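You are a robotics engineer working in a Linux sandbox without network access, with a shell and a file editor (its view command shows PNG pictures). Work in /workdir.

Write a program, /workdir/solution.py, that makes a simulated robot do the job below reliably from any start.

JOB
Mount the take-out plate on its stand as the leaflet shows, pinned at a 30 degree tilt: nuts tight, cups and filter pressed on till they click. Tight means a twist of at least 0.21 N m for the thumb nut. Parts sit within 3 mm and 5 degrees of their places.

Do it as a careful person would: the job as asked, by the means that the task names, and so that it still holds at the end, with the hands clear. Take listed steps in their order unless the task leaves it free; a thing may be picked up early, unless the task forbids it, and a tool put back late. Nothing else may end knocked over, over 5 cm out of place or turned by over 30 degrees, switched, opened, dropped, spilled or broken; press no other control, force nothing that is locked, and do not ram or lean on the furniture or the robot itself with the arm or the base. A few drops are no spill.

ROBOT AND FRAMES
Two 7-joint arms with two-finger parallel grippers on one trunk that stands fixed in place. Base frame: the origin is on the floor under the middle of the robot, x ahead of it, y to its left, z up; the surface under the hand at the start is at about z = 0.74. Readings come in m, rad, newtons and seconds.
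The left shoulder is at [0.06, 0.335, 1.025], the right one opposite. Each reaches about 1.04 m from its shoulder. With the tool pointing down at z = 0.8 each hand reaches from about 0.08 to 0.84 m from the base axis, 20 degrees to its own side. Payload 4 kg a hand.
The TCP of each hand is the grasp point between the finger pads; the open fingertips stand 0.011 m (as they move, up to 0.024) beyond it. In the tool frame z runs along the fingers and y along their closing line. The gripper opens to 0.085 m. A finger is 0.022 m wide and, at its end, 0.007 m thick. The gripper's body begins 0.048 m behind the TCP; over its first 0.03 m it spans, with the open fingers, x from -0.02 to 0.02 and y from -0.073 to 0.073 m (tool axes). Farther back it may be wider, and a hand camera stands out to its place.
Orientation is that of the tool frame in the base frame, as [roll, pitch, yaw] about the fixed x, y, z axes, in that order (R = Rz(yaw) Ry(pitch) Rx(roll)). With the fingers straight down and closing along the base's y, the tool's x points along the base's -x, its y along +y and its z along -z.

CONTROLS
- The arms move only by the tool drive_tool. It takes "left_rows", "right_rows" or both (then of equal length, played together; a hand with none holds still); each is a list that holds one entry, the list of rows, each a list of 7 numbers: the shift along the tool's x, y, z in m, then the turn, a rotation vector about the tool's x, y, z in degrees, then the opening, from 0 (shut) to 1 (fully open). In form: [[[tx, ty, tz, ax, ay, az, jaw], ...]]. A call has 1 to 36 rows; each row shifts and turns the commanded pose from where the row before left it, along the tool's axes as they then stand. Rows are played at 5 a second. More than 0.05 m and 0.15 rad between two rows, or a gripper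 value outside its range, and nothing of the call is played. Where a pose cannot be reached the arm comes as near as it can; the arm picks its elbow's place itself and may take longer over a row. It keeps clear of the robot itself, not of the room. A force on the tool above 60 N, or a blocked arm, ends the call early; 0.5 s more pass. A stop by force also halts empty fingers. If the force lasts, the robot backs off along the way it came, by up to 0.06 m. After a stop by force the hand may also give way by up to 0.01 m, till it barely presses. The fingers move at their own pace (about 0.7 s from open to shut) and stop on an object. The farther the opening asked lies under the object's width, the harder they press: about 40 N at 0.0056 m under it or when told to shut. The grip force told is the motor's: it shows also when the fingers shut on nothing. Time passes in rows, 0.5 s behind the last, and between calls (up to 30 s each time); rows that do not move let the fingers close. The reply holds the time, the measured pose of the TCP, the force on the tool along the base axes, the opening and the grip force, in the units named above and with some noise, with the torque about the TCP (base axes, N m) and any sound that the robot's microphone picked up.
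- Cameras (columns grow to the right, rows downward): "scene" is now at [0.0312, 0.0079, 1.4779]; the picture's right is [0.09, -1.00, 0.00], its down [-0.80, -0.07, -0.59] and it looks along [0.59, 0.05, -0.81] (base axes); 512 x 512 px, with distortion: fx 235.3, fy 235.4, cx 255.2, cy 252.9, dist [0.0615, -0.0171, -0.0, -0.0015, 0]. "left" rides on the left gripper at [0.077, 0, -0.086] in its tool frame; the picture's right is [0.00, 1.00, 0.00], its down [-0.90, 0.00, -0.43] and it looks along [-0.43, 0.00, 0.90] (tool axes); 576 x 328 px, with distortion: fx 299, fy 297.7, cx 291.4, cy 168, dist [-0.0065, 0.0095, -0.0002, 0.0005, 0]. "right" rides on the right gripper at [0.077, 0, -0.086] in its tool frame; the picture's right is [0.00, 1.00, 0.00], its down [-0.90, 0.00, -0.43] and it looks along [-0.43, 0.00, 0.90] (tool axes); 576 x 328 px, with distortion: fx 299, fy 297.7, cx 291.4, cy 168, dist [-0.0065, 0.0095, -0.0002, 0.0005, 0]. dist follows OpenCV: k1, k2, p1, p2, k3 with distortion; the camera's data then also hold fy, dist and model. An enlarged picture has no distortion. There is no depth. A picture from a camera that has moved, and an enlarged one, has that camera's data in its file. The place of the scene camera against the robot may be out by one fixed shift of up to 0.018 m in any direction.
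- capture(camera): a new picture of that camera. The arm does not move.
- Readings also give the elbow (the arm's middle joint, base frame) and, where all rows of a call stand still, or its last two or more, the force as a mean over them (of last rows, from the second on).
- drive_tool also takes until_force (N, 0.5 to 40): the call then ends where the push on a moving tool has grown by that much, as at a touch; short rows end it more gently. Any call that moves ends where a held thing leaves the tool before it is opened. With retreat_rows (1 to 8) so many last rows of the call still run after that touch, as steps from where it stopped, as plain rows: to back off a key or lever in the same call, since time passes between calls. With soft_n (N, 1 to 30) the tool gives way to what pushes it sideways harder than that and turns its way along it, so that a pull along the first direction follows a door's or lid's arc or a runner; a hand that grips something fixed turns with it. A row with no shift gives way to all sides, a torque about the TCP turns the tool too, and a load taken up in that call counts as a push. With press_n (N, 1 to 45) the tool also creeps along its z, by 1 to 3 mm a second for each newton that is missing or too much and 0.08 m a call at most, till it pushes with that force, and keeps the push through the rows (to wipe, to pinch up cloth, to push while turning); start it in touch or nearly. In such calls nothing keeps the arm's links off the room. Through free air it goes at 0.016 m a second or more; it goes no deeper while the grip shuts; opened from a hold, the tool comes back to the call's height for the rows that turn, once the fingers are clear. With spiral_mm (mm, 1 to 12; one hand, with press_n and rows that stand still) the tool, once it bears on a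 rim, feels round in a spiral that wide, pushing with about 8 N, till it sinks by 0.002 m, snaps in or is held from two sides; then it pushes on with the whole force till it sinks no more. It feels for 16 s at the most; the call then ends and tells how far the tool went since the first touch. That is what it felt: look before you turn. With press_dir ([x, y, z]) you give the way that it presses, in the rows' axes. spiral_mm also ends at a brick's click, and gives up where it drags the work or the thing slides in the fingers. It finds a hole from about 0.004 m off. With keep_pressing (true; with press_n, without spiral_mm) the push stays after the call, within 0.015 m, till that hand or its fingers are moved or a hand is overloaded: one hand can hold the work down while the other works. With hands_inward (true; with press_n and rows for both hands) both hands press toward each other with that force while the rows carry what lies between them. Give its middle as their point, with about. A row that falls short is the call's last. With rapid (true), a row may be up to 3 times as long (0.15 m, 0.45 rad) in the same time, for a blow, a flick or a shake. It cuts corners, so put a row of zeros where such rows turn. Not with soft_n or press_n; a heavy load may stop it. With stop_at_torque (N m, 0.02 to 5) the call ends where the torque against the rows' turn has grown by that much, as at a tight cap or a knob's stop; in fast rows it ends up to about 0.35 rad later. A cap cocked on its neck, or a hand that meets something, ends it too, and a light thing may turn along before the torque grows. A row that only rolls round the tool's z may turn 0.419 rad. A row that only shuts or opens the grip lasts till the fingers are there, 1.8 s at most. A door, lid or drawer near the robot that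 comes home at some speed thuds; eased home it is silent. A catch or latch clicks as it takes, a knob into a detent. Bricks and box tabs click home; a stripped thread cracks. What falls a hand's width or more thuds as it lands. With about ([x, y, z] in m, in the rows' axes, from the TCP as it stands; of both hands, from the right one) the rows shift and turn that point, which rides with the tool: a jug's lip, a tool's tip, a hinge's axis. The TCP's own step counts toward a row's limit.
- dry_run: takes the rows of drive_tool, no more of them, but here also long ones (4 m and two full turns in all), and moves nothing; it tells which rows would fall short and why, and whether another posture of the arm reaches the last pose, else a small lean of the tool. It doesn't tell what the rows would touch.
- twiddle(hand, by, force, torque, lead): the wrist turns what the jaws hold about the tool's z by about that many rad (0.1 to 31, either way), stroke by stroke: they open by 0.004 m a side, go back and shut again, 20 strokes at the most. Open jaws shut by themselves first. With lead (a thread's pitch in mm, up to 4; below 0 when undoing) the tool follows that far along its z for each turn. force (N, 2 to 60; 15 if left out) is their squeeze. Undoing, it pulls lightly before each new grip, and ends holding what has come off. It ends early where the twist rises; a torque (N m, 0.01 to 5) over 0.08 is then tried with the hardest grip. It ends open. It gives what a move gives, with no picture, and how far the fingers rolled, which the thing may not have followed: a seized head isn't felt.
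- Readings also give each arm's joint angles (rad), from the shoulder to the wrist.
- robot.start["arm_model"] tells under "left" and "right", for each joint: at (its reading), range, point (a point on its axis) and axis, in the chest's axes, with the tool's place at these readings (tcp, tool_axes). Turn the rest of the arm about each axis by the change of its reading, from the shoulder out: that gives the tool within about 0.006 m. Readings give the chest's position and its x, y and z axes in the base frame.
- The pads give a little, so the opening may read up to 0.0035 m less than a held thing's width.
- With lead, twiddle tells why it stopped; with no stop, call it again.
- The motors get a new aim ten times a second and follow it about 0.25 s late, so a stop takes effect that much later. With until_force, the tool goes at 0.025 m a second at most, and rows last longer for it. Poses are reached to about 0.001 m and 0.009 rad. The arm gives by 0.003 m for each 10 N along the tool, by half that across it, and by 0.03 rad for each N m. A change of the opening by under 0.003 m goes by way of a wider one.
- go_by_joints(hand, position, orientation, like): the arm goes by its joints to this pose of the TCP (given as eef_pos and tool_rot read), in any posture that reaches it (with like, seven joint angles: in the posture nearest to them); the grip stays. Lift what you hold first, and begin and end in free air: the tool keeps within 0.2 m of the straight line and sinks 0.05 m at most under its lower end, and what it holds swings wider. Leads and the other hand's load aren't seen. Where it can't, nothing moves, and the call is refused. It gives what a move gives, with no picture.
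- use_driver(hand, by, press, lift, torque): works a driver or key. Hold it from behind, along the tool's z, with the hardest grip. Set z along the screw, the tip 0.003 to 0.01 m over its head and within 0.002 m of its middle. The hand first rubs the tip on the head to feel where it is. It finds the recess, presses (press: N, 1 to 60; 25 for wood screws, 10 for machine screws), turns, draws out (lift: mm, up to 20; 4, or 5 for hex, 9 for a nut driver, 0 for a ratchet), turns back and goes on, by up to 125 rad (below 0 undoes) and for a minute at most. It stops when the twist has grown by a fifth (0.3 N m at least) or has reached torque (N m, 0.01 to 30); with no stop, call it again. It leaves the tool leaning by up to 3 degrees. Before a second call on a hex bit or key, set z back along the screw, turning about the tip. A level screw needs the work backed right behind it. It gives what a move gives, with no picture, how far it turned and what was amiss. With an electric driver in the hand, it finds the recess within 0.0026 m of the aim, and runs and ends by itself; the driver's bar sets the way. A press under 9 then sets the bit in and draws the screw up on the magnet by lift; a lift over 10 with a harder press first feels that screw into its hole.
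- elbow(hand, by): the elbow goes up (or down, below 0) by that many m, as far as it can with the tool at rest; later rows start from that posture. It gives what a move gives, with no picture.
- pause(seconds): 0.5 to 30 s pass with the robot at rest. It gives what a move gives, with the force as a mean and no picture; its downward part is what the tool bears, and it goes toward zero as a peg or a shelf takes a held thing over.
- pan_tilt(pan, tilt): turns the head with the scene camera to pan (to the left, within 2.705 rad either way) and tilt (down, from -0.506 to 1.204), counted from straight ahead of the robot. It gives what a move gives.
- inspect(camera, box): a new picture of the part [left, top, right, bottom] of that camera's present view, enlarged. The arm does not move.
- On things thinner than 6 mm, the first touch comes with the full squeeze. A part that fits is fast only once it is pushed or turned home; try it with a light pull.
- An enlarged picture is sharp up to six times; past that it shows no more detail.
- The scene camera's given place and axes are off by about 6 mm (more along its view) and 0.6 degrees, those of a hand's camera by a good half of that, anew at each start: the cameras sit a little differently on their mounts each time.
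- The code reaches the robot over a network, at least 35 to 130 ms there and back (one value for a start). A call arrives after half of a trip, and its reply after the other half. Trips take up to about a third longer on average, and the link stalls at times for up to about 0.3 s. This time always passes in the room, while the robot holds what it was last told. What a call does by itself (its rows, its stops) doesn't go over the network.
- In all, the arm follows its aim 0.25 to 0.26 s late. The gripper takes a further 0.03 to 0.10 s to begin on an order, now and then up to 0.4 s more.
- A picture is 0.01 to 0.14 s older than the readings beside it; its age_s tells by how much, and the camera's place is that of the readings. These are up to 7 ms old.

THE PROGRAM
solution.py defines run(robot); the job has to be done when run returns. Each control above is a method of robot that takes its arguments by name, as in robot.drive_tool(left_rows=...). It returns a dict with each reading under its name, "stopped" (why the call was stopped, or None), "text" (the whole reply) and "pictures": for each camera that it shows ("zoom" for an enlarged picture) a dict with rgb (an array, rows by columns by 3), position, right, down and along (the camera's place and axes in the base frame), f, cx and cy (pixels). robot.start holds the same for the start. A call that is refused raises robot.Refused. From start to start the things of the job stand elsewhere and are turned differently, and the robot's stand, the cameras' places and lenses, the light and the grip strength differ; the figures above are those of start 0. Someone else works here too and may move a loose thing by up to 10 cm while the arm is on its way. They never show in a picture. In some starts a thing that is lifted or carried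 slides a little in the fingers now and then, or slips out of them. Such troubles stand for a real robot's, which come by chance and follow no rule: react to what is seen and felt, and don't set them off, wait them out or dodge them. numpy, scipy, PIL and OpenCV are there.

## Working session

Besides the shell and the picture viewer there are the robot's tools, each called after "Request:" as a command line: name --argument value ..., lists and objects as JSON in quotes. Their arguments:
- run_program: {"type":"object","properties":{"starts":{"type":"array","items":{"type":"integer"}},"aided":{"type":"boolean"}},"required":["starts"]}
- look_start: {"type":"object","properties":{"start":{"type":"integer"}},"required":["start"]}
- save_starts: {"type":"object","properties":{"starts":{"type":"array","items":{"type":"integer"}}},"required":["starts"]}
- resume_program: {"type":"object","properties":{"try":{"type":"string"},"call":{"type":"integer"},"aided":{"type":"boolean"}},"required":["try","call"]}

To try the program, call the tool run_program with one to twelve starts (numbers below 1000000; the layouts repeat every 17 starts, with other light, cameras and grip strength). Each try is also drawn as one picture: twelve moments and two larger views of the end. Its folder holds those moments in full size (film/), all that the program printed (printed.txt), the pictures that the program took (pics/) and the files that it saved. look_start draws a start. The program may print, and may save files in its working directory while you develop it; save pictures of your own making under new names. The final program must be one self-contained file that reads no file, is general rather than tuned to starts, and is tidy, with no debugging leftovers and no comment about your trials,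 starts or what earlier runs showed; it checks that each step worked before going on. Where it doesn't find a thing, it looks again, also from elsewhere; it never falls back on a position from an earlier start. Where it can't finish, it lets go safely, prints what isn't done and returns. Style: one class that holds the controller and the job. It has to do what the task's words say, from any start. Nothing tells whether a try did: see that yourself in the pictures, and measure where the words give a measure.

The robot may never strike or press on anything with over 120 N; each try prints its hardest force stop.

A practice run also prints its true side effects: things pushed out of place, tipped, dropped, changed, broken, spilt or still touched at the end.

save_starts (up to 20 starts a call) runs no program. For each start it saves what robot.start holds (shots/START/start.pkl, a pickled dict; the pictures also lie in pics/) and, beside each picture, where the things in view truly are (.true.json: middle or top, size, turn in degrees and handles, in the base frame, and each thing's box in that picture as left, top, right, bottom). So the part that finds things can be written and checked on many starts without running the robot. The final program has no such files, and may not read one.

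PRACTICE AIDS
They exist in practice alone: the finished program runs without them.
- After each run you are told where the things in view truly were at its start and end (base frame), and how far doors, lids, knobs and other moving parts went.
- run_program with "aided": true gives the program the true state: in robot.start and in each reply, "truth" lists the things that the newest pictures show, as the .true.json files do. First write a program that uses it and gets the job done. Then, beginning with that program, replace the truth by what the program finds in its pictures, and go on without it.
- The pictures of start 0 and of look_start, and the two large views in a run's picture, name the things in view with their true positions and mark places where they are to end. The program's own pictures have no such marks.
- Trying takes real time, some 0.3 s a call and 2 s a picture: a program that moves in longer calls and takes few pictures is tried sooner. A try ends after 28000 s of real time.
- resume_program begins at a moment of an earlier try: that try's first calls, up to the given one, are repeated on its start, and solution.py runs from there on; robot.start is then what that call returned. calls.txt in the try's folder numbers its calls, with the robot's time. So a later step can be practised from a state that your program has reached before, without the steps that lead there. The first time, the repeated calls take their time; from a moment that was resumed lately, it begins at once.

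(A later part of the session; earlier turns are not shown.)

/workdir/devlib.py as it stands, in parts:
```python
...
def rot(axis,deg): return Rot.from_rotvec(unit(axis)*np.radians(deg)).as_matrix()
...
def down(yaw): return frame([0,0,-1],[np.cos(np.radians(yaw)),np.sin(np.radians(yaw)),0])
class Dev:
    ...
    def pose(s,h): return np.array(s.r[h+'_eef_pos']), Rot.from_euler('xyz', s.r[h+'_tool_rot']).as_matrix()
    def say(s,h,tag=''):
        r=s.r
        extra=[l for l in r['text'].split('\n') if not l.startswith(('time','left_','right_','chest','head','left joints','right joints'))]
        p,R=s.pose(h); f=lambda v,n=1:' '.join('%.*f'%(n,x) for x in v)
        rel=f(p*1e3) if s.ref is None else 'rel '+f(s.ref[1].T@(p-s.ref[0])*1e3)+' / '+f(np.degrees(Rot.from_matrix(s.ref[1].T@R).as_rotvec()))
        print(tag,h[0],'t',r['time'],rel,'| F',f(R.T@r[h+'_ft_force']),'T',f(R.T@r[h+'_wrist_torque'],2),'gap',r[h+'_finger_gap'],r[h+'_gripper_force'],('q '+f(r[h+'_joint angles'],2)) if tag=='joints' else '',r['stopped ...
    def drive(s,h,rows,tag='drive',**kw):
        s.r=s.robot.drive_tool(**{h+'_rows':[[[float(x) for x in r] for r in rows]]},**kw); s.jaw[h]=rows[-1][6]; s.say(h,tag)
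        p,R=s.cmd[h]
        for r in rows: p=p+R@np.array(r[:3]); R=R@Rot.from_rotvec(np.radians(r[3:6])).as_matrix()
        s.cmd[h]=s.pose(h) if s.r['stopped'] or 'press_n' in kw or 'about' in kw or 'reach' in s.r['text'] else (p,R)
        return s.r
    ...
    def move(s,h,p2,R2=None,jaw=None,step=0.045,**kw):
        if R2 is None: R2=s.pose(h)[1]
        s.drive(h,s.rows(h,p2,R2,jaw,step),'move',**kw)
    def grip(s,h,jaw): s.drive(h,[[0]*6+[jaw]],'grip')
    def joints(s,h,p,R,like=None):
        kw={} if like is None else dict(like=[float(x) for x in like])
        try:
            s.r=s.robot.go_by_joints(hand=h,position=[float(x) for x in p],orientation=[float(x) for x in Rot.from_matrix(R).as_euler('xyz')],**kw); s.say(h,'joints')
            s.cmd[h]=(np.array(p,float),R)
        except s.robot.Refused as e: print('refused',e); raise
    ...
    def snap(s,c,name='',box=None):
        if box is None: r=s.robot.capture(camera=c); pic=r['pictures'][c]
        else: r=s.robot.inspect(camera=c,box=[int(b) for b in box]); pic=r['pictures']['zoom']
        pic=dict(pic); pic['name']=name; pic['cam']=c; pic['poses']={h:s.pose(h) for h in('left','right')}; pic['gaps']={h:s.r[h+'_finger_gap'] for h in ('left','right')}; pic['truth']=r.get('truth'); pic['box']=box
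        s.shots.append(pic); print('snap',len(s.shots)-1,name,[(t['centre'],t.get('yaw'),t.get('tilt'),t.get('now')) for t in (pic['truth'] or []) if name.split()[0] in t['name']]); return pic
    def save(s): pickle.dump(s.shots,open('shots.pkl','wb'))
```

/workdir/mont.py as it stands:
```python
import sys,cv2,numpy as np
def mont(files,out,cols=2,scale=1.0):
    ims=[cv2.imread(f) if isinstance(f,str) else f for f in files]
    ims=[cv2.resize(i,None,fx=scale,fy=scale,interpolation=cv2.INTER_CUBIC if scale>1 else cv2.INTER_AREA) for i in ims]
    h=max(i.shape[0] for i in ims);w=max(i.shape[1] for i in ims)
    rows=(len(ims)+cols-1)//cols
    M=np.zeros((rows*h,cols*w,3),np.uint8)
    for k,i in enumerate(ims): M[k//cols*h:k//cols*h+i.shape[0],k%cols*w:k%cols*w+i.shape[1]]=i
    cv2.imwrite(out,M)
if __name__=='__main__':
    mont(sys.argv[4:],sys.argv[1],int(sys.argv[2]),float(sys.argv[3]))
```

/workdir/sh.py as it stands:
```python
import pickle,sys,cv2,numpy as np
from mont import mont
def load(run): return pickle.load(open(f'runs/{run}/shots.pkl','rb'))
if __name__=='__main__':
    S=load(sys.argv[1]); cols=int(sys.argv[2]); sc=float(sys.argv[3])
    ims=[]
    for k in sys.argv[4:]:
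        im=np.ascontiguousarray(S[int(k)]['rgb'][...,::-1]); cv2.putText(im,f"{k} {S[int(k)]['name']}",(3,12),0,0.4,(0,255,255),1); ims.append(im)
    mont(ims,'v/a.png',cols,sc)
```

Request:
resume_program --try "005_start0" --call 71 --aided true

```text
start 0: the program ran to its end; ended at 157 s after 41 calls; force stops 0; side effects: none; picture: runs/006_start0/film.png
truly, at the start (base frame, m): take-out plate middle [0.491, 0.375, 0.763], turned 102.0 degrees; locating dowel middle [0.438, -0.393, 0.757], turned 22.0 degrees; locating dowel middle [0.72, -0.21, 0.757], turned -126.0 degrees; index pin middle [0.507, -0.297, 0.75], turned 154.0 degrees; bellows cup middle [0.623, 0.387, 0.763], turned -90.0 degrees; bellows cup middle [0.734, 0.405, 0.75], turned 96.0 degrees; bellows cup middle [0.656, 0.307, 0.763], turned 101.0 degrees; bellows cup middle [0.808, 0.242, 0.753], turned 85.0 degrees; bellows cup middle [0.602, 0.225, 0.75], turned 9.0 degrees; bellows cup middle [0.693, 0.19, 0.753], turned 159.0 degrees; thumb nut middle [0.614, -0.265, 0.748], turned 172.0 degrees; thumb nut middle [0.726, -0.449, 0.748], turned -11.0 degrees; vacuum filter middle [0.541, -0.427, 0.754], turned -139.0 degrees; tilt cradle middle [0.6, 0.002, 0.833], turned to -0.0 degrees (shut 0.0, open 60.0); plate rest middle [0.504, 0.343, 0.746], turned -90.0 degrees
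truly, at the end (base frame, m): take-out plate middle [0.596, 0.001, 0.841], turned 89.0 degrees; locating dowel middle [0.438, -0.393, 0.757], turned 22.0 degrees; locating dowel middle [0.72, -0.21, 0.757], turned -126.0 degrees; index pin middle [0.552, -0.169, 0.807], turned 146.0 degrees; bellows cup middle [0.623, 0.387, 0.763], turned -90.0 degrees; bellows cup middle [0.734, 0.405, 0.75], turned 96.0 degrees; bellows cup middle [0.656, 0.307, 0.763], turned 101.0 degrees; bellows cup middle [0.808, 0.242, 0.753], turned 85.0 degrees; bellows cup middle [0.602, 0.225, 0.75], turned 9.0 degrees; thumb nut middle [0.614, -0.265, 0.748], turned 172.0 degrees; thumb nut middle [0.726, -0.449, 0.748], turned -11.0 degrees; vacuum filter middle [0.541, -0.427, 0.754], turned -139.0 degrees; plate rest middle [0.504, 0.343, 0.746], turned -90.0 degrees; dowel holder middle [0.66, -0.35, 0.752], turned -90.0 degrees; cup board middle [0.653, 0.327, 0.749], turned -90.0 degrees
truly, parts that move: tilt cradle turns from 0 (shut) to 60 (open) degrees: -0 at the start, -0 to 30 on the way, 30 at the end
 2.7 -2.5 T -0.08 -0.15 0.00 gap 0.0198 39.1   ['the right tool went since the first touch: [-0.0003, 0.0001, 0.0001]']
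snap 5 pin [([0.552, -0.169, 0.808], -170.0, 90, None)]
grip r t 110.8 rel -0.1 1.5 1.5 / -111.1 -110.0 -28.5 | F -0.8 -0.1 -0.2 T 0.01 -0.00 0.00 gap 0.039 0.0   
move r t 111.8 rel -0.4 -34.1 69.9 / -110.3 -110.1 -28.8 | F -0.5 -0.7 0.3 T -0.00 -0.01 -0.01 gap 0.039 0.0   
snap 6 pin [([0.552, -0.169, 0.807], 147.0, 93, None)]
snap 7 tilt [([0.601, 0.002, 0.833], None, None, 30.0)]
joints r t 114.3 399.4 -400.0 1000.2 | F 0.6 0.9 -0.4 T -0.01 -0.01 0.01 gap 0.039 0.1 q -0.51 0.16 -0.34 1.85 0.05 1.14 1.72  
joints l t 116.2 489.9 374.2 852.6 | F -0.1 0.4 -0.7 T -0.02 -0.03 0.01 gap 0.0429 0.2 q -0.55 0.64 -0.67 1.82 0.50 0.87 1.00  
move l t 117.2 rel 0.2 0.8 -29.8 / -0.2 0.1 -0.2 | F -0.1 -0.0 -1.1 T -0.01 0.02 -0.03 gap 0.0727 0.1   
move l t 119.0 rel 0.6 -0.1 0.0 / -0.2 0.1 -0.2 | F -0.3 -0.7 0.1 T -0.04 -0.03 -0.02 gap 0.0727 0.1   
grip l t 120.7 rel 0.5 0.0 0.3 / -0.1 0.1 -0.1 | F -0.0 -0.7 0.1 T 0.05 -0.12 -0.07 gap 0.054 39.8   
snap 8 take-out [([0.491, 0.375, 0.763], 102.0, 0, None)]
move l t 122.5 rel 1.0 0.2 -200.6 / -0.2 0.1 -0.2 | F -0.6 0.1 4.1 T 0.04 0.02 0.01 gap 0.054 39.2   
snap 9 take-out [([0.491, 0.374, 0.964], 102.0, 0, None)]
joints l t 126.2 rel 372.7 55.3 -206.3 / 29.8 3.0 12.1 | F 0.6 2.8 3.1 T -0.02 -0.00 -0.01 gap 0.054 39.6 q 0.48 0.49 -0.52 1.65 0.87 0.90 0.15  
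move l t 128.2 rel 0.0 0.1 -51.5 / -0.1 -0.2 -0.0 | F 0.6 1.9 4.1 T -0.03 -0.01 0.03 gap 0.054 39.2   
snap 10 take-out [([0.571, 0.0, 0.886], 90.0, 30, None)]
snap 11 take-out [([0.571, 0.0, 0.886], 90.0, 30, None)]
move l t 129.3 rel -0.4 -0.9 -26.1 / -0.1 -0.2 0.1 | F -0.3 2.4 3.9 T -0.04 0.00 -0.01 gap 0.054 40.2   
snap 12 take-out [([0.584, 0.001, 0.864], 90.0, 30, None)]
press l t 148.0 rel -1.0 -0.1 1.0 / -0.2 1.0 1.0 | F 6.6 6.8 -7.3 T 0.08 0.15 -0.43 gap 0.054 39.7   ['the left tool went since the first touch: [-0.0003, 0.0008, -0.0008]']
snap 13 take-out [([0.597, 0.001, 0.841], 89.0, 30, None)]
grip l t 150.6 rel -0.7 0.7 2.0 / -0.3 0.2 1.5 | F -0.1 0.1 0.3 T 0.03 -0.00 0.00 gap 0.0722 0.1   
move l t 152.0 rel -9.8 -3.1 -93.4 / -0.3 -0.5 2.0 | F -0.4 0.4 0.0 T -0.02 0.01 -0.00 gap 0.0722 0.1   
snap 14 take-out [([0.596, 0.001, 0.841], 89.0, 30, None)]
snap 15 tilt [([0.601, 0.002, 0.833], None, None, 30.0)]
joints l t 157.0 399.8 399.8 1000.5 | F 0.6 0.0 1.0 T -0.02 0.01 -0.04 gap 0.0722 0.1 q -0.90 0.23 -0.84 1.84 0.19 1.15 1.57
```

```bash
cd /workdir; head -n 19 runs/006_start0/printed.txt | cut -c1-260; python3 sh.py 006_start0 3 0.8 2 4 5 12 14 15 3 11
```

```text
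move l t 75.3 533.2 165.9 985.7 | F 1.1 0.5 0.8 T 0.02 -0.06 -0.02 gap 0.0429 0.0   
joints l t 78.5 449.5 350.1 1000.3 | F -0.4 -0.5 0.3 T 0.01 0.02 -0.02 gap 0.0429 0.0 q -0.78 0.41 -1.02 1.71 0.37 1.23 1.03  
joints r t 83.0 479.6 -353.3 837.0 | F -0.3 0.0 -0.5 T 0.01 0.00 0.01 gap 0.0 30.4 q -0.81 0.65 -0.53 2.03 -0.43 0.53 1.86  
move r t 84.0 rel 0.8 1.2 -30.0 / -0.1 -0.2 0.1 | F 0.0 -0.7 1.1 T 0.00 -0.03 -0.01 gap 0.0377 0.0   
snap 0 pin [([0.507, -0.297, 0.75], 154.0, 90, None)]
move r t 85.9 rel 0.4 -0.7 -0.8 / -0.1 -0.2 0.1 | F 0.1 -1.0 0.3 T -0.02 0.02 0.01 gap 0.0377 0.1   
grip r t 87.1 rel 0.3 -0.6 -0.9 / -0.1 -0.2 0.1 | F 0.1 1.0 0.3 T 0.00 0.00 0.02 gap 0.0198 40.2   
snap 1 pin [([0.506, -0.297, 0.75], -4.0, 90, None)]
move r t 88.2 rel 31.0 -0.3 -52.5 / -0.1 -0.2 0.1 | F 0.4 0.5 -0.1 T 0.00 0.00 -0.01 gap 0.0198 40.6   
snap 2 pin [([0.507, -0.297, 0.81], -6.0, 90, None)]
move r t 89.6 rel -1.0 -38.3 1.8 / -110.7 -110.3 -29.4 | F 0.1 0.9 -0.1 T 0.00 -0.00 0.01 gap 0.0198 39.4   
snap 3 pin [([0.551, -0.208, 0.809], 36.0, 90, None)]
move r t 90.5 rel 0.5 -27.3 1.8 / -110.3 -110.6 -29.5 | F 0.3 0.5 0.9 T -0.01 -0.01 -0.02 gap 0.0198 39.9   
snap 4 pin [([0.553, -0.197, 0.809], 39.0, 90, None)]
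press r t 109.4 rel 0.0 1.5 1.4 / -111.1 -109.8 -28.5 | F -5.4 2.7 -2.5 T -0.08 -0.15 0.00 gap 0.0198 39.1   ['the right tool went since the first touch: [-0.0003, 0.0001, 0.0001]']
snap 5 pin [([0.552, -0.169, 0.808], -170.0, 90, None)]
grip r t 110.8 rel -0.1 1.5 1.5 / -111.1 -110.0 -28.5 | F -0.8 -0.1 -0.2 T 0.01 -0.00 0.00 gap 0.039 0.0   
move r t 111.8 rel -0.4 -34.1 69.9 / -110.3 -110.1 -28.8 | F -0.5 -0.7 0.3 T -0.00 -0.01 -0.01 gap 0.039 0.0   
snap 6 pin [([0.552, -0.169, 0.807], 147.0, 93, None)]
```

View /workdir/v/a.png

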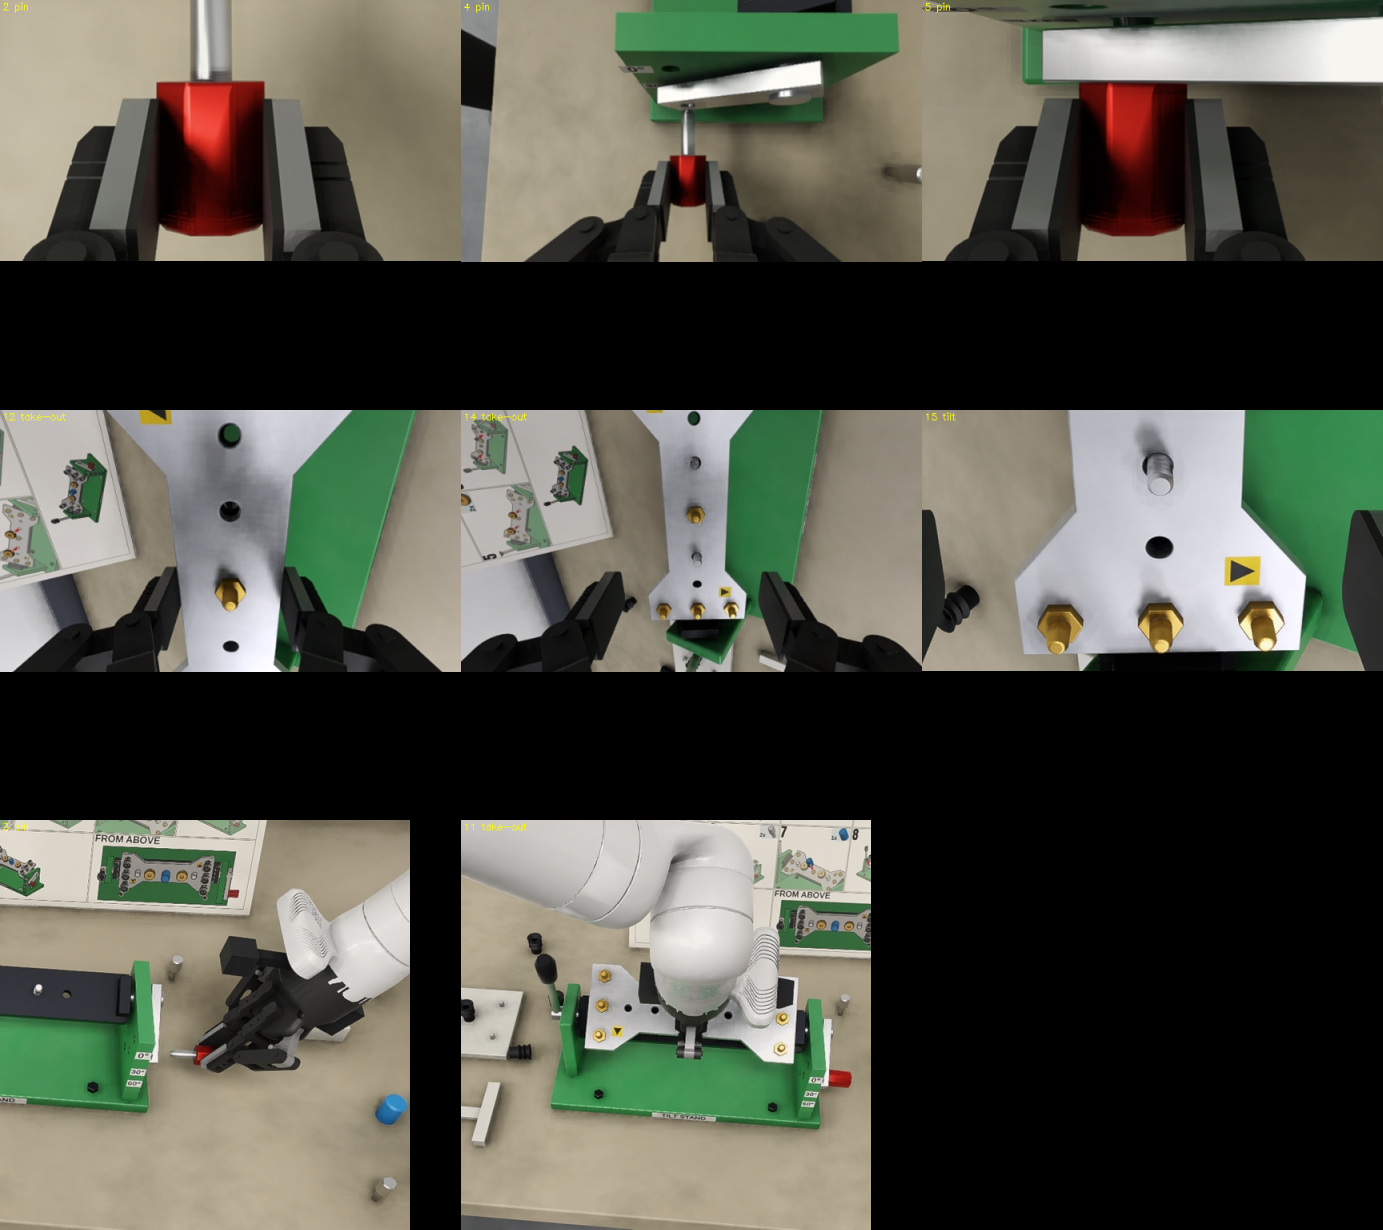

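```bash
cd /workdir; tail -n 2 runs/006_start0/calls.txt; cat > e4.py <<'E'
O=np.array([0.6,0,0.74]); RT=rot([0,1,0],-30); N=RT[:,2]
def cr(x,y,z): return O+[0,0,0.095]+RT@np.array([x,y,z-4])/1e3   # z from cradle top
HB=[196,160,388,269]
def pick(d,h,name,xy,z,yaw,jaw):
    R=down(yaw); g=np.array([*xy,0.74+z/1e3]); d.ref=None
    d.joints(h,g+[0,0,0.15],R); d.ref=(g,R); d.move(h,g+[0,0,0.04],R,jaw); d.move(h,g,R,step=0.01); d.grip(h,0); d.move(h,g+[0,0,0.18],R); d.snap(h,name,HB)
def over(d,h,name,x,y,z,yaw,up):
    R=RT@down(yaw); g=cr(x,y,z); d.ref=None; d.joints(h,g+N*0.12,R); d.ref=(g,R); d.move(h,g+N*up/1e3,R); d.snap(h,name,HB); return g,R
def away(d,h,name,R,jaw):
    d.grip(h,jaw); d.drive(h,[[0,0,-0.001,0,0,0,jaw]]); d.cmd[h]=d.pose(h); d.move(h,d.cmd[h][0]+N*0.1); d.snap(h,name,[196,110,388,219])
def run(robot):
    d=Dev(robot)
    try:
        h='right'
        pick(d,h,'nut',(0.614,-0.2655),27,90,0.5); g,R=over(d,h,'nut',0,-42,8+27,90,20)
        d.move(h,g,R,step=0.002,until_force=4); d.snap(h,'nut',HB)
        for i in range(4):
            d.r=robot.twiddle(hand=h,by=31,force=20,torque=0.3,lead=1.25); d.say(h,'twiddle'); txt=d.r['text']; d.snap(h,'nut',HB)
            if 'twist' in txt or d.r['stopped']: break
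        away(d,h,'take-out',R,0.45)
        pick(d,h,'dowel',(0.438,-0.393),24+22,90,0.4); g,R=over(d,h,'dowel',0,-73,8+24+3,90,24)
        d.move(h,g-N*0.002,R,step=0.002,until_force=5); d.snap(h,'dowel',HB)
        if (d.pose(h)[0]-g)@N>0.003: d.drive(h,[[0]*7]*15,'press',press_n=12,spiral_mm=3); d.snap(h,'dowel',HB)
        away(d,h,'dowel',R,0.3)
        pick(d,h,'filter',(0.5405,-0.427),24+12,90,0.45); g,R=over(d,h,'filter',0,0,12+24+12,90,15)
        d.move(h,g-N*0.002,R,step=0.002,until_force=4); d.snap(h,'filter',HB)
        for f in (8,15,25,35):
            d.drive(h,[[0]*7]*6,'press %d'%f,press_n=f)
            if 'click' in d.r['text']: break
        away(d,h,'filter',R,0.4); d.ref=None; d.joints(h,[0.4,-0.4,1.0],down(90))
        h='left'
        pick(d,h,'cup',(0.656,0.3073),10+24+10,270,0.45); g,R=over(d,h,'cup',-35,103,12+24+10,225,15)
        d.move(h,g-N*0.002,R,step=0.002,until_force=4); d.snap(h,'cup',HB)
        for f in (8,15,25,35):
            d.drive(h,[[0]*7]*6,'press %d'%f,press_n=f)
            if 'click' in d.r['text']: break
        away(d,h,'cup',R,0.4); d.ref=None; d.joints(h,[0.4,0.4,1.0],down(270))
    finally: d.save()
E
sed -i "s/if name.split()\[0\] in t\['name'\]\]/if name.split()[0] in t['name'] and t['centre'][2]>0.77]/" devlib.py
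cat devlib.py e4.py > solution.py
```

```text
111 152.1 s inspect
112 157.0 s go_by_joints
```

Request:
resume_program --try "006_start0" --call 112 --aided true

```text
start 0: the program ran to its end; ended at 445 s after 78 calls; force stops 0; side effects: none; picture: runs/007_start0/film.png
truly, at the start (base frame, m): take-out plate middle [0.491, 0.375, 0.763], turned 102.0 degrees; locating dowel middle [0.438, -0.393, 0.757], turned 22.0 degrees; locating dowel middle [0.72, -0.21, 0.757], turned -126.0 degrees; index pin middle [0.507, -0.297, 0.75], turned 154.0 degrees; bellows cup middle [0.623, 0.387, 0.763], turned -90.0 degrees; bellows cup middle [0.734, 0.405, 0.75], turned 96.0 degrees; bellows cup middle [0.656, 0.307, 0.763], turned 101.0 degrees; bellows cup middle [0.808, 0.242, 0.753], turned 85.0 degrees; bellows cup middle [0.602, 0.225, 0.75], turned 9.0 degrees; bellows cup middle [0.693, 0.19, 0.753], turned 159.0 degrees; thumb nut middle [0.614, -0.265, 0.748], turned 172.0 degrees; thumb nut middle [0.726, -0.449, 0.748], turned -11.0 degrees; vacuum filter middle [0.541, -0.427, 0.754], turned -139.0 degrees; tilt cradle middle [0.6, 0.002, 0.833], turned to -0.0 degrees (shut 0.0, open 60.0); plate rest middle [0.504, 0.343, 0.746], turned -90.0 degrees
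truly, at the end (base frame, m): take-out plate middle [0.596, 0.001, 0.841], turned 89.0 degrees; locating dowel middle [0.72, -0.21, 0.757], turned -126.0 degrees; index pin middle [0.552, -0.17, 0.806], turned 133.0 degrees; bellows cup middle [0.623, 0.387, 0.763], turned -90.0 degrees; bellows cup middle [0.734, 0.405, 0.75], turned 96.0 degrees; bellows cup middle [0.569, 0.113, 0.843], turned 117.0 degrees; bellows cup middle [0.808, 0.242, 0.753], turned 85.0 degrees; bellows cup middle [0.602, 0.225, 0.75], turned 9.0 degrees; bellows cup middle [0.693, 0.19, 0.753], turned 159.0 degrees; thumb nut middle [0.594, -0.042, 0.846], turned 149.0 degrees; thumb nut middle [0.726, -0.449, 0.748], turned -11.0 degrees; vacuum filter middle [0.589, 0.001, 0.854], turned -133.0 degrees; plate rest middle [0.504, 0.343, 0.746], turned -90.0 degrees; dowel holder middle [0.66, -0.35, 0.752], turned -90.0 degrees; cup board middle [0.654, 0.327, 0.749], turned -90.0 degrees
truly, parts that move: tilt cradle turns from 0 (shut) to 60 (open) degrees: -0 at the start, -0 to 31.4 on the way, 30.4 at the end
44 0.0   
snap 15 filter [([0.589, 0.001, 0.854], -133.0, 30, None)]
joints r t 415.4 399.9 -399.9 1000.3 | F -0.0 -0.5 -0.7 T -0.02 -0.05 0.01 gap 0.0344 0.0 q -0.61 0.17 -0.48 1.84 0.09 1.14 1.68  
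joints l t 418.1 656.5 307.5 933.8 | F 0.3 -0.6 1.7 T 0.02 -0.02 -0.00 gap 0.0725 0.1 q -0.12 0.80 -0.35 1.06 0.26 1.32 1.38  
move l t 419.3 rel 0.7 -0.3 -39.7 / 0.1 -0.0 -0.1 | F -0.3 -0.5 0.0 T -0.01 -0.01 -0.03 gap 0.0384 0.1   
move l t 420.9 rel -0.3 0.1 0.0 / 0.1 -0.0 -0.1 | F -0.7 -0.9 0.0 T -0.01 -0.02 0.01 gap 0.0384 0.1   
grip l t 422.1 rel -0.3 0.2 0.0 / 0.1 -0.0 -0.1 | F -0.3 -0.1 0.6 T 0.02 -0.02 -0.01 gap 0.0211 39.6   
move l t 423.5 rel -2.0 1.6 -182.4 / 0.1 0.1 -0.1 | F 0.1 0.1 0.6 T -0.02 -0.00 0.02 gap 0.0211 40.3   
snap 16 cup [([0.655, 0.308, 0.946], 102.0, 0, None)]
joints l t 426.9 488.0 103.0 957.4 | F -0.2 0.6 -0.3 T -0.03 -0.01 -0.03 gap 0.0198 39.6 q 0.74 0.28 0.06 2.00 0.62 0.54 1.19  
move l t 428.1 rel -0.5 -0.8 -15.8 / -0.2 0.0 0.1 | F -0.3 -0.1 0.5 T -0.00 -0.00 -0.03 gap 0.0198 39.7   
snap 17 cup [([0.555, 0.108, 0.855], 117.0, 80, None)]
move l t 430.5 rel -0.4 0.2 -3.5 / -0.2 0.0 0.1 | F 0.1 0.6 -1.6 T -0.02 -0.05 0.03 gap 0.0198 39.6  stopped in row 9 (left hand): the force on the tool changed by as much as was asked; the commanded pose now lies on the row's line, as far along as the tool got ["stopped in row 9 (left hand): the force on the tool changed by as much as was asked; the commanded pose now lies on the row's line, as far along as the tool got"]
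snap 18 cup [([0.561, 0.109, 0.844], 117.0, 80, None)]
press 8 l t 432.3 rel -1.9 0.1 -2.0 / -0.0 -0.2 0.0 | F -3.0 0.5 -7.6 T -0.01 -0.08 -0.02 gap 0.0198 40.2   
press 15 l t 434.1 rel -3.7 -0.6 -0.7 / -0.1 -0.5 -0.1 | F -5.4 0.8 -12.8 T -0.05 -0.15 0.01 gap 0.0198 39.9   
press 25 l t 435.9 rel -5.9 -1.1 1.3 / 0.1 -0.6 -0.2 | F -9.4 2.3 -25.0 T -0.06 -0.12 -0.04 gap 0.0198 40.1   
press 35 l t 437.7 rel -6.9 -1.7 2.7 / 0.2 -0.8 -0.4 | F -10.1 2.8 -35.9 T -0.19 -0.22 -0.05 gap 0.0198 40.0   
grip l t 439.5 rel -7.1 -1.9 1.7 / 0.2 -0.8 -0.3 | F -0.5 0.9 0.4 T -0.02 0.01 -0.01 gap 0.034 0.0   
drive l t 440.4 rel -0.7 0.6 15.1 / 0.1 -0.0 -0.1 | F -0.7 0.4 -5.8 T 0.09 -0.07 0.00 gap 0.034 0.2   
move l t 441.6 rel -0.3 1.8 -82.6 / 0.0 0.2 0.0 | F -0.4 0.5 1.5 T 0.02 0.02 -0.02 gap 0.034 0.1   
snap 19 cup [([0.569, 0.113, 0.843], 117.0, 80, None)]
joints l t 444.6 399.8 400.3 1000.7 | F 0.2 0.1 -0.5 T -0.03 0.01 -0.01 gap 0.034 0.1 q 0.11 0.14 0.36 1.87 -0.05 1.14 1.84
```

```bash
cd /workdir; head -n 57 runs/007_start0/printed.txt | sed 's/stopped in row.*/STOP/' | cut -c1-330; python3 sh.py 007_start0 3 0.7 1 6 7 9 11 13 16 17 19
```

```text
joints r t 159.2 614.4 -265.3 917.2 | F 0.3 -0.6 0.1 T -0.03 -0.03 0.01 gap 0.0386 0.0 q 0.05 0.70 -0.11 1.28 0.07 1.17 1.41  
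move r t 160.4 rel -1.2 0.8 -41.3 / 0.0 0.2 0.1 | F -0.4 0.6 -0.6 T 0.05 -0.03 0.00 gap 0.0429 0.1   
move r t 162.0 rel 0.8 -0.5 -0.3 / 0.0 0.2 0.1 | F -0.1 0.0 -0.3 T 0.01 -0.01 -0.03 gap 0.0429 0.0   
grip r t 163.2 rel 0.8 -0.6 -0.4 / 0.0 0.2 0.1 | F -0.9 -0.6 -0.9 T -0.03 0.01 -0.01 gap 0.0277 39.8   
move r t 164.5 rel 0.9 -0.6 -181.9 / 0.2 0.2 0.1 | F -1.0 0.4 0.5 T 0.02 0.03 -0.01 gap 0.0277 40.0   
snap 0 nut [([0.614, -0.265, 0.931], 172.0, 0, None)]
joints r t 168.1 524.5 -42.3 965.6 | F -0.4 -0.2 0.4 T -0.01 0.01 -0.03 gap 0.0277 39.8 q 0.91 0.40 0.23 1.78 0.43 0.62 0.55  
move r t 169.3 rel 0.7 -0.4 -19.3 / -0.2 0.0 -0.0 | F -0.4 -1.3 0.9 T -0.00 0.04 -0.02 gap 0.0277 39.6   
snap 1 nut [([0.584, -0.042, 0.862], 171.0, 30, None)]
move r t 171.8 rel 0.9 0.1 -8.1 / -0.2 0.1 0.0 | F 1.3 -0.3 0.7 T -0.01 0.03 -0.04 gap 0.0277 39.8  STOP
snap 2 nut [([0.59, -0.042, 0.852], 170.0, 30, None)]
twiddle r t 236.3 rel 0.1 0.5 -5.1 / 0.2 -0.1 -99.9 | F 0.3 0.7 0.0 T 0.01 -0.02 -0.01 gap 0.0412 0.1   ['fingers rolled: 17.104', 'strokes: 6']
snap 3 nut [([0.592, -0.042, 0.849], -93.0, 30, None)]
twiddle r t 295.5 rel -0.1 -0.1 -3.0 / 0.1 0.3 -99.9 | F -0.5 0.5 0.0 T 0.07 -0.03 0.02 gap 0.0412 0.1   ['fingers rolled: 12.566', 'strokes: 5']
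snap 4 nut [([0.593, -0.042, 0.847], -94.0, 30, None)]
twiddle r t 347.0 rel 0.2 -0.1 -1.5 / 0.4 -0.0 132.5 | F 0.2 0.3 0.1 T 0.01 0.02 0.02 gap 0.0412 0.0  the twist at the wrist rose to the torque asked for ['fingers rolled: 7.854', 'strokes: 5', 'stopped: the twist at the wrist rose to the torque asked for']
snap 5 nut [([0.594, -0.042, 0.846], 149.0, 30, None)]
grip r t 348.4 rel 0.2 -0.1 -1.5 / 0.4 -0.0 132.5 | F -0.2 -0.2 0.1 T 0.02 -0.03 0.01 gap 0.0383 0.0   
drive r t 349.2 rel 0.2 -0.4 -3.2 / 0.4 -0.0 132.5 | F 0.4 -0.8 -0.5 T -0.00 -0.02 0.02 gap 0.0383 0.0   
move r t 350.4 rel 1.4 0.1 -100.9 / 0.5 0.3 132.3 | F 0.4 0.8 0.4 T -0.02 0.01 -0.02 gap 0.0383 0.0   
snap 6 take-out [([0.596, 0.001, 0.841], 89.0, 30, None)]
joints r t 359.4 437.9 -393.0 936.0 | F 0.2 0.8 0.7 T 0.01 0.03 -0.02 gap 0.0383 0.0 q -0.45 0.33 -0.37 1.87 0.15 0.97 1.59  
move r t 360.6 rel 1.5 -1.1 -39.2 / 0.1 -0.1 -0.0 | F 0.7 -0.1 -0.5 T 0.04 -0.00 -0.02 gap 0.0341 0.0   
move r t 362.1 rel 0.6 -0.1 -1.3 / 0.0 -0.1 -0.1 | F 1.3 -0.2 -0.4 T -0.03 -0.03 -0.01 gap 0.0341 0.0   
grip r t 363.3 rel 0.3 -0.3 -1.0 / 0.0 -0.1 -0.0 | F -0.1 -0.5 -0.3 T -0.01 0.02 0.00 gap 0.0139 40.2   
move r t 364.7 rel -0.8 -1.5 -180.3 / 0.0 -0.1 -0.0 | F -0.5 0.0 0.9 T -0.03 -0.01 0.00 gap 0.0139 39.9   
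snap 7 dowel [([0.437, -0.394, 0.937], 22.0, 1, None)]
joints r t 369.0 524.8 -72.9 966.0 | F -0.1 0.0 -0.1 T 0.01 -0.01 0.00 gap 0.0139 39.9 q 0.66 0.36 -0.04 1.84 0.61 0.62 0.43  
move r t 370.2 rel 0.6 0.7 -25.0 / 0.0 0.0 -0.1 | F 0.2 -0.3 0.5 T -0.01 0.00 0.01 gap 0.0139 39.7   
snap 8 dowel [([0.587, -0.072, 0.859], 25.0, 29, None)]
move r t 371.8 rel 0.7 0.4 -19.7 / 0.1 -0.1 -0.1 | F 0.4 -0.6 -0.6 T 0.03 0.02 -0.01 gap 0.0139 40.1  STOP
snap 9 dowel [([0.59, -0.072, 0.854], 25.0, 29, None)]
press r t 378.6 rel 0.5 -0.7 -0.8 / -0.2 0.1 -0.2 | F 1.0 -0.8 -0.6 T 0.05 0.03 0.01 gap 0.0139 39.3  STOP
snap 10 dowel [([0.598, -0.073, 0.837], 25.0, 30, None)]
grip r t 379.7 rel 0.5 -0.7 -0.8 / -0.2 0.1 -0.2 | F 0.7 -0.5 -0.9 T 0.02 0.00 -0.02 gap 0.0258 0.2   
drive r t 380.4 rel 0.5 -0.8 -0.9 / -0.2 0.1 -0.2 | F 0.5 0.7 0.8 T -0.03 -0.02 0.03 gap 0.0258 0.1   
move r t 381.6 rel 0.1 -1.9 -101.6 / -0.3 0.1 -0.3 | F 0.4 -0.4 -0.1 T -0.00 0.02 0.01 gap 0.0258 0.1   
snap 11 dowel [([0.598, -0.073, 0.837], 25.0, 30, None)]
joints r t 385.8 540.4 -426.9 925.8 | F -0.0 0.1 -0.1 T -0.01 0.02 0.00 gap 0.0258 0.1 q -0.45 0.57 -0.40 1.53 0.24 1.09 1.57  
move r t 387.0 rel 0.6 1.3 -38.9 / -0.1 -0.1 -0.0 | F -1.1 -0.1 -0.6 T 0.01 0.04 -0.06 gap 0.0384 0.0   
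move r t 388.6 rel 0.3 0.1 0.9 / -0.1 -0.1 -0.0 | F -0.1 -0.3 0.5 T 0.02 0.01 0.01 gap 0.0384 0.1   
grip r t 389.8 rel 0.4 0.4 0.1 / -0.2 -0.1 -0.0 | F -0.1 -0.3 -0.4 T -0.01 -0.02 -0.03 gap 0.0216 39.9   
move r t 391.2 rel 0.8 0.7 -179.2 / -0.1 -0.1 -0.0 | F 1.0 -0.2 0.4 T -0.01 -0.01 -0.02 gap 0.0216 39.4   
snap 12 filter [([0.541, -0.426, 0.933], -139.0, 0, None)]
joints r t 395.6 517.8 -0.2 976.7 | F -0.0 0.1 -0.4 T -0.02 -0.01 0.02 gap 0.0216 39.5 q 0.77 0.44 -0.09 1.67 0.63 0.76 0.33  
move r t 396.8 rel -0.4 -1.1 -12.9 / -0.2 -0.1 0.1 | F 1.2 -0.9 1.1 T -0.00 -0.03 0.01 gap 0.0216 40.0   
snap 13 filter [([0.581, -0.001, 0.865], -134.0, 30, None)]
move r t 399.6 rel 0.7 -0.2 -0.1 / -0.1 -0.0 0.0 | F 0.9 -0.9 1.7 T 0.04 -0.02 0.03 gap 0.0216 39.8  STOP
snap 14 filter [([0.589, 0.001, 0.854], -134.0, 30, None)]
press 8 r t 401.4 rel 0.6 -0.2 -0.1 / -0.2 -0.0 0.0 | F -1.3 -3.7 -9.8 T 0.02 0.00 0.04 gap 0.0216 39.6   
press 15 r t 403.2 rel 0.6 -0.1 -0.0 / -0.2 -0.1 0.1 | F -3.8 -4.2 -15.5 T 0.13 -0.08 0.02 gap 0.0216 39.6   
press 25 r t 405.0 rel 0.7 -0.1 -0.0 / -0.2 -0.0 0.0 | F -6.6 -6.9 -25.1 T 0.20 -0.13 0.06 gap 0.0216 39.7   
press 35 r t 406.8 rel 0.8 -0.1 0.4 / -0.2 -0.1 0.1 | F -9.1 -8.1 -34.9 T 0.22 -0.19 0.01 gap 0.0211 39.7   
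grip r t 408.6 rel 0.8 -0.0 0.5 / -0.2 -0.0 0.0 | F 0.5 0.3 0.4 T -0.03 0.02 0.00 gap 0.0344 0.1   
drive r t 409.4 rel 0.7 -0.5 16.8 / -0.2 -0.0 0.0 | F 0.7 -0.1 -1.4 T -0.04 -0.01 0.02 gap 0.0344 0.1   
move r t 410.6 rel 0.5 0.7 -83.3 / -0.3 0.1 0.0 | F 1.1 -0.1 -0.2 T -0.02 0.02 -0.03 gap 0.0344 0.0   
snap 15 filter [([0.589, 0.001, 0.854], -133.0, 30, None)]
```

View /workdir/v/a.png

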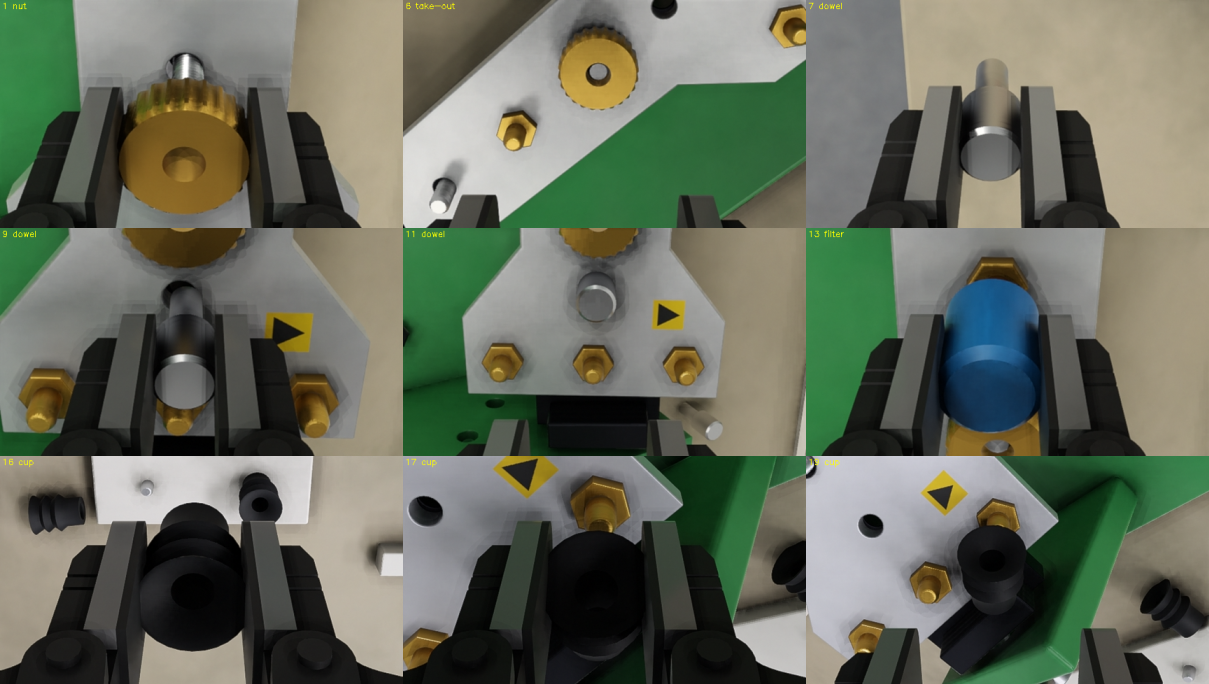

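```bash
cd /workdir; grep -E "^(press r t 378|move r t 399)" runs/007_start0/printed.txt | cut -c100-; python3 -c "
from sh import *
for s in load('007_start0'):
    print([(t['name'][:5],t['centre'],t.get('tilt'),t.get('now')) for t in s['truth'] if t['name'] in('index pin','tilt cradle')],end=' ')
"; grep -n "415.4" runs/007_start0/calls.txt
python3 - <<'E'
s=open('devlib.py').read()
s=s.replace("r['stopped'] or '',extra or '')","(r['stopped'] or '')[:90],[e for e in extra if not e.startswith('stopped')] or '')")
open('devlib.py','w').write(s)
s=open('e4.py').read().split('def run')[0]
s+='''
def tr(d,name,near):
    t=d.robot.inspect(camera='left',box=HB)['truth']; t=[x for x in t if name in x['name']]; t=min(t,key=lambda x:np.linalg.norm(np.array(x['centre'])-near))
    p,R=d.pose('left'); print('   in tool',np.round(R.T@(np.array(t['centre'])-p)*1e3),t['yaw'],t['tilt'])
def run(robot):
    d=Dev(robot); h='left'
    try:
        for tip,jaw in ((10,0),(15,0),(4,0),(10,0.019/0.085),(10,0)):
            print('==== tip',tip,jaw)
            R=down(270); g=np.array([0.656,0.3073,0.75+0.024+tip/1e3]); d.ref=(g,R)
            d.joints(h,g+[0,0,0.05],R); d.grip(h,0.45)
            t=d.snap(h,'x',[196,110,388,219])['truth']; t=min([x for x in t if 'cup' in x['name']],key=lambda x:np.linalg.norm(np.array(x['centre'])-g)); print(t); g[:2]=t['centre'][:2]
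            d.move(h,g,R,step=0.01); d.grip(h,jaw); tr(d,'cup',g); d.joints(h,g+[0,0,0.1],R); tr(d,'cup',d.pose(h)[0])
            d.joints(h,g+[-0.15,-0.1,0.2],RT@down(225)); tr(d,'cup',d.pose(h)[0])
            d.r=robot.pause(seconds=5); d.say(h); tr(d,'cup',d.pose(h)[0])
            d.joints(h,g+[0,0,0.05],R); tr(d,'cup',d.pose(h)[0]); d.move(h,g,R,step=0.004,until_force=3); d.grip(h,0.45); d.joints(h,g+[0,0,0.05],R)
    finally: d.save()
'''
open('e5.py','w').write(s)
E
cat devlib.py e5.py > solution.py
```

```text
3  stopped in row 15 (right hand): it sank and bears again, or is held from two sides; the commanded pose is now the measured one ['the right tool went since the first touch: [0.0046, 0.0, -0.0086]', 'stopped in row 15 (right hand): it sank and bears again, or is held from two sides; the commanded pose is now the measured one']
  stopped in row 9 (right hand): the force on the tool changed by as much as was asked; the commanded pose now lies on the row's line, as far along as the tool got ['heard: snap', "stopped in row 9 (right hand): the force on the tool changed by as much as was asked; the commanded pose now lies on the row's line, as far along as the tool got"]
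[('index', [0.552, -0.169, 0.807], 93, None), ('tilt ', [0.601, 0.002, 0.833], None, 30.0)] [('index', [0.552, -0.169, 0.807], 93, None), ('tilt ', [0.601, 0.002, 0.833], None, 30.0)] [('index', [0.552, -0.169, 0.807], 93, None), ('tilt ', [0.601, 0.002, 0.833], None, 30.0)] [('index', [0.552, -0.169, 0.807], 93, None), ('tilt ', [0.601, 0.002, 0.833], None, 30.0)] [('index', [0.552, -0.169, 0.807], 93, None), ('tilt ', [0.601, 0.002, 0.833], None, 30.0)] [('index', [0.552, -0.169, 0.807], 93, None), ('tilt ', [0.601, 0.002, 0.833], None, 30.0)] [('index', [0.552, -0.169, 0.807], 93, None), ('tilt ', [0.601, 0.002, 0.833], None, 30.0)] [('index', [0.552, -0.169, 0.807], 93, None)] [('index', [0.552, -0.169, 0.807], 93, None), ('tilt ', [0.601, 0.002, 0.833], None, 30.0)] [('index', [0.552, -0.169, 0.807], 93, None), ('tilt ', [0.601, 0.002, 0.833], None, 30.0)] [('index', [0.552, -0.169, 0.807], 93, None), ('tilt ', [0.601, 0.002, 0.833], None, 30.0)] [('index', [0.552, -0.169, 0.807], 93, None), ('tilt ', [0.601, 0.002, 0.833], None, 30.0)] [('index', [0.552, -0.169, 0.807], 93, None)] [('index', [0.552, -0.169, 0.807], 93, None), ('tilt ', [0.601, 0.002, 0.833], None, 30.0)] [('index', [0.552, -0.169, 0.807], 93, None), ('tilt ', [0.601, 0.002, 0.833], None, 30.0)] [('index', [0.552, -0.169, 0.807], 93, None), ('tilt ', [0.601, 0.002, 0.833], None, 30.0)] [('index', [0.552, -0.169, 0.807], 93, None), ('tilt ', [0.601, 0.002, 0.833], None, 30.0)] [('index', [0.552, -0.169, 0.807], 93, None), ('tilt ', [0.601, 0.002, 0.833], None, 30.0)] [('index', [0.552, -0.169, 0.807], 93, None), ('tilt ', [0.601, 0.002, 0.833], None, 30.0)] [('index', [0.552, -0.17, 0.806], 94, None), ('tilt ', [0.601, 0.002, 0.833], None, 30.4)] 170:170 415.4 s go_by_joints
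```

Request:
resume_program --try "007_start0" --call 170 --aided true

```text
start 0: the program ran to its end; ended at 534 s after 85 calls; force stops 0; side effects: none; picture: runs/008_start0/film.png
truly, at the start (base frame, m): take-out plate middle [0.491, 0.375, 0.763], turned 102.0 degrees; locating dowel middle [0.438, -0.393, 0.757], turned 22.0 degrees; locating dowel middle [0.72, -0.21, 0.757], turned -126.0 degrees; index pin middle [0.507, -0.297, 0.75], turned 154.0 degrees; bellows cup middle [0.623, 0.387, 0.763], turned -90.0 degrees; bellows cup middle [0.734, 0.405, 0.75], turned 96.0 degrees; bellows cup middle [0.656, 0.307, 0.763], turned 101.0 degrees; bellows cup middle [0.808, 0.242, 0.753], turned 85.0 degrees; bellows cup middle [0.602, 0.225, 0.75], turned 9.0 degrees; bellows cup middle [0.693, 0.19, 0.753], turned 159.0 degrees; thumb nut middle [0.614, -0.265, 0.748], turned 172.0 degrees; thumb nut middle [0.726, -0.449, 0.748], turned -11.0 degrees; vacuum filter middle [0.541, -0.427, 0.754], turned -139.0 degrees; tilt cradle middle [0.6, 0.002, 0.833], turned to -0.0 degrees (shut 0.0, open 60.0); plate rest middle [0.504, 0.343, 0.746], turned -90.0 degrees
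truly, at the end (base frame, m): take-out plate middle [0.596, 0.001, 0.841], turned 89.0 degrees; locating dowel middle [0.72, -0.21, 0.757], turned -126.0 degrees; index pin middle [0.552, -0.169, 0.807], turned 146.0 degrees; bellows cup middle [0.623, 0.387, 0.763], turned -90.0 degrees; bellows cup middle [0.734, 0.405, 0.75], turned 96.0 degrees; bellows cup middle [0.655, 0.309, 0.763], turned 112.0 degrees; bellows cup middle [0.808, 0.242, 0.753], turned 85.0 degrees; bellows cup middle [0.602, 0.225, 0.75], turned 9.0 degrees; thumb nut middle [0.594, -0.042, 0.846], turned 149.0 degrees; thumb nut middle [0.726, -0.449, 0.748], turned -11.0 degrees; vacuum filter middle [0.589, 0.001, 0.854], turned -133.0 degrees; cup board middle [0.653, 0.327, 0.749], turned -90.0 degrees; plate rest middle [0.504, 0.343, 0.746], turned -90.0 degrees; tilt cradle middle [0.601, 0.002, 0.833], turned to 30.0 degrees (shut 0.0, open 60.0); dowel holder middle [0.66, -0.35, 0.752], turned -90.0 degrees
truly, parts that move: tilt cradle turns from 0 (shut) to 60 (open) degrees: -0 at the start, -0 to 30 on the way, 30 at the end
 -0.2 0.2 -0.4 T -0.00 -0.00 -0.02 gap 0.0201 4.0 q 0.26 0.16 -0.15 2.06 0.48 0.48 1.57  
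   in tool [ 0. -0. 21.] 70.0 30
 l t 502.6 rel 99.6 149.9 -199.9 / 28.5 -11.7 43.8 | F -0.9 0.5 0.8 T -0.01 -0.01 -0.03 gap 0.0201 4.2   
   in tool [ 1.  0. 20.] 70.0 30
joints l t 505.6 rel -0.6 -0.1 -49.3 / 0.0 -0.2 -0.1 | F 0.9 -0.2 -0.0 T -0.01 -0.02 -0.01 gap 0.0201 4.3 q -0.01 0.87 -0.10 1.21 0.09 1.06 1.48  
   in tool [ 1.  0. 20.] 112.0 0
move l t 508.9 rel -0.2 1.2 -0.6 / 0.0 -0.2 0.0 | F -0.7 0.9 -0.2 T -0.01 0.01 -0.01 gap 0.0201 3.8   
grip l t 509.9 rel -0.2 1.0 -0.6 / 0.0 -0.2 0.0 | F -0.7 0.2 0.3 T -0.03 -0.01 -0.01 gap 0.0391 0.0   
joints l t 511.0 rel -0.1 -0.3 -50.6 / 0.1 -0.2 0.0 | F 0.0 -0.7 0.4 T 0.01 0.02 -0.00 gap 0.0391 0.1 q -0.02 0.87 -0.10 1.20 0.10 1.07 1.47  
==== tip 10 0
joints l t 511.8 rel 0.2 0.4 -50.1 / 0.0 -0.2 0.0 | F 0.3 -0.6 1.4 T 0.02 -0.02 -0.00 gap 0.0391 0.1 q -0.01 0.87 -0.10 1.21 0.10 1.07 1.47  
grip l t 512.6 rel 0.1 0.3 -50.1 / 0.0 -0.2 0.0 | F -0.4 -0.2 0.7 T -0.01 -0.02 0.02 gap 0.0391 0.1   
snap 4 x [([0.552, -0.169, 0.807], 146.0, 93, None)]
{'name': 'bellows cup', 'centre': [0.655, 0.309, 0.763], 'size': [0.022, 0.022, 0.027], 'yaw': 113.0, 'tilt': 0, 'foot_top_z': [0.75, 0.777]}
move l t 514.4 rel 0.9 1.0 0.0 / -0.1 -0.2 0.0 | F -0.8 -0.5 -0.8 T -0.03 0.00 0.00 gap 0.0391 0.0   
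grip l t 515.6 rel 0.9 1.0 -0.1 / -0.1 -0.2 0.0 | F -0.0 -0.4 -0.4 T 0.01 0.02 -0.01 gap 0.0201 40.1   
   in tool [-1. -0. 20.] 113.0 0
joints l t 517.1 rel 0.3 -0.1 -100.9 / 0.0 -0.2 0.0 | F 0.3 0.2 0.4 T -0.01 -0.01 0.00 gap 0.0201 39.5 q 0.00 0.81 -0.07 1.15 0.06 1.18 1.50  
   in tool [-0.  0. 21.] 113.0 0
joints l t 520.4 rel 100.0 150.8 -199.5 / 28.5 -11.8 43.9 | F 0.5 0.3 -1.0 T 0.00 -0.03 -0.01 gap 0.0201 39.9 q 0.25 0.15 -0.16 2.06 0.49 0.48 1.57  
   in tool [-0. -0. 21.] 70.0 30
 l t 526.0 rel 100.0 150.4 -199.5 / 28.4 -11.7 43.9 | F -0.4 -0.3 -0.2 T 0.01 -0.01 0.00 gap 0.0201 39.5   
   in tool [-0. -0. 20.] 70.0 30
joints l t 529.0 rel 0.0 0.2 -50.1 / 0.2 0.0 0.1 | F 0.0 0.4 0.6 T 0.01 -0.01 0.03 gap 0.0201 39.5 q -0.02 0.87 -0.10 1.22 0.09 1.06 1.48  
   in tool [-0. -0. 21.] 112.0 0
move l t 532.3 rel 0.1 0.4 -0.3 / 0.2 0.0 0.1 | F -0.2 0.6 -0.5 T 0.01 -0.01 0.01 gap 0.0201 40.2   
grip l t 533.3 rel 0.1 0.5 -0.3 / 0.2 0.0 0.1 | F -0.2 0.2 -0.5 T 0.02 -0.01 -0.03 gap 0.0381 0.1   
joints l t 534.4 rel 0.7 0.2 -50.3 / 0.2 0.0 0.1 | F 0.1 0.2 0.6 T -0.02 -0.00 -0.02 gap 0.0381 0.1 q -0.02 0.87 -0.11 1.22 0.10 1.06 1.47
```

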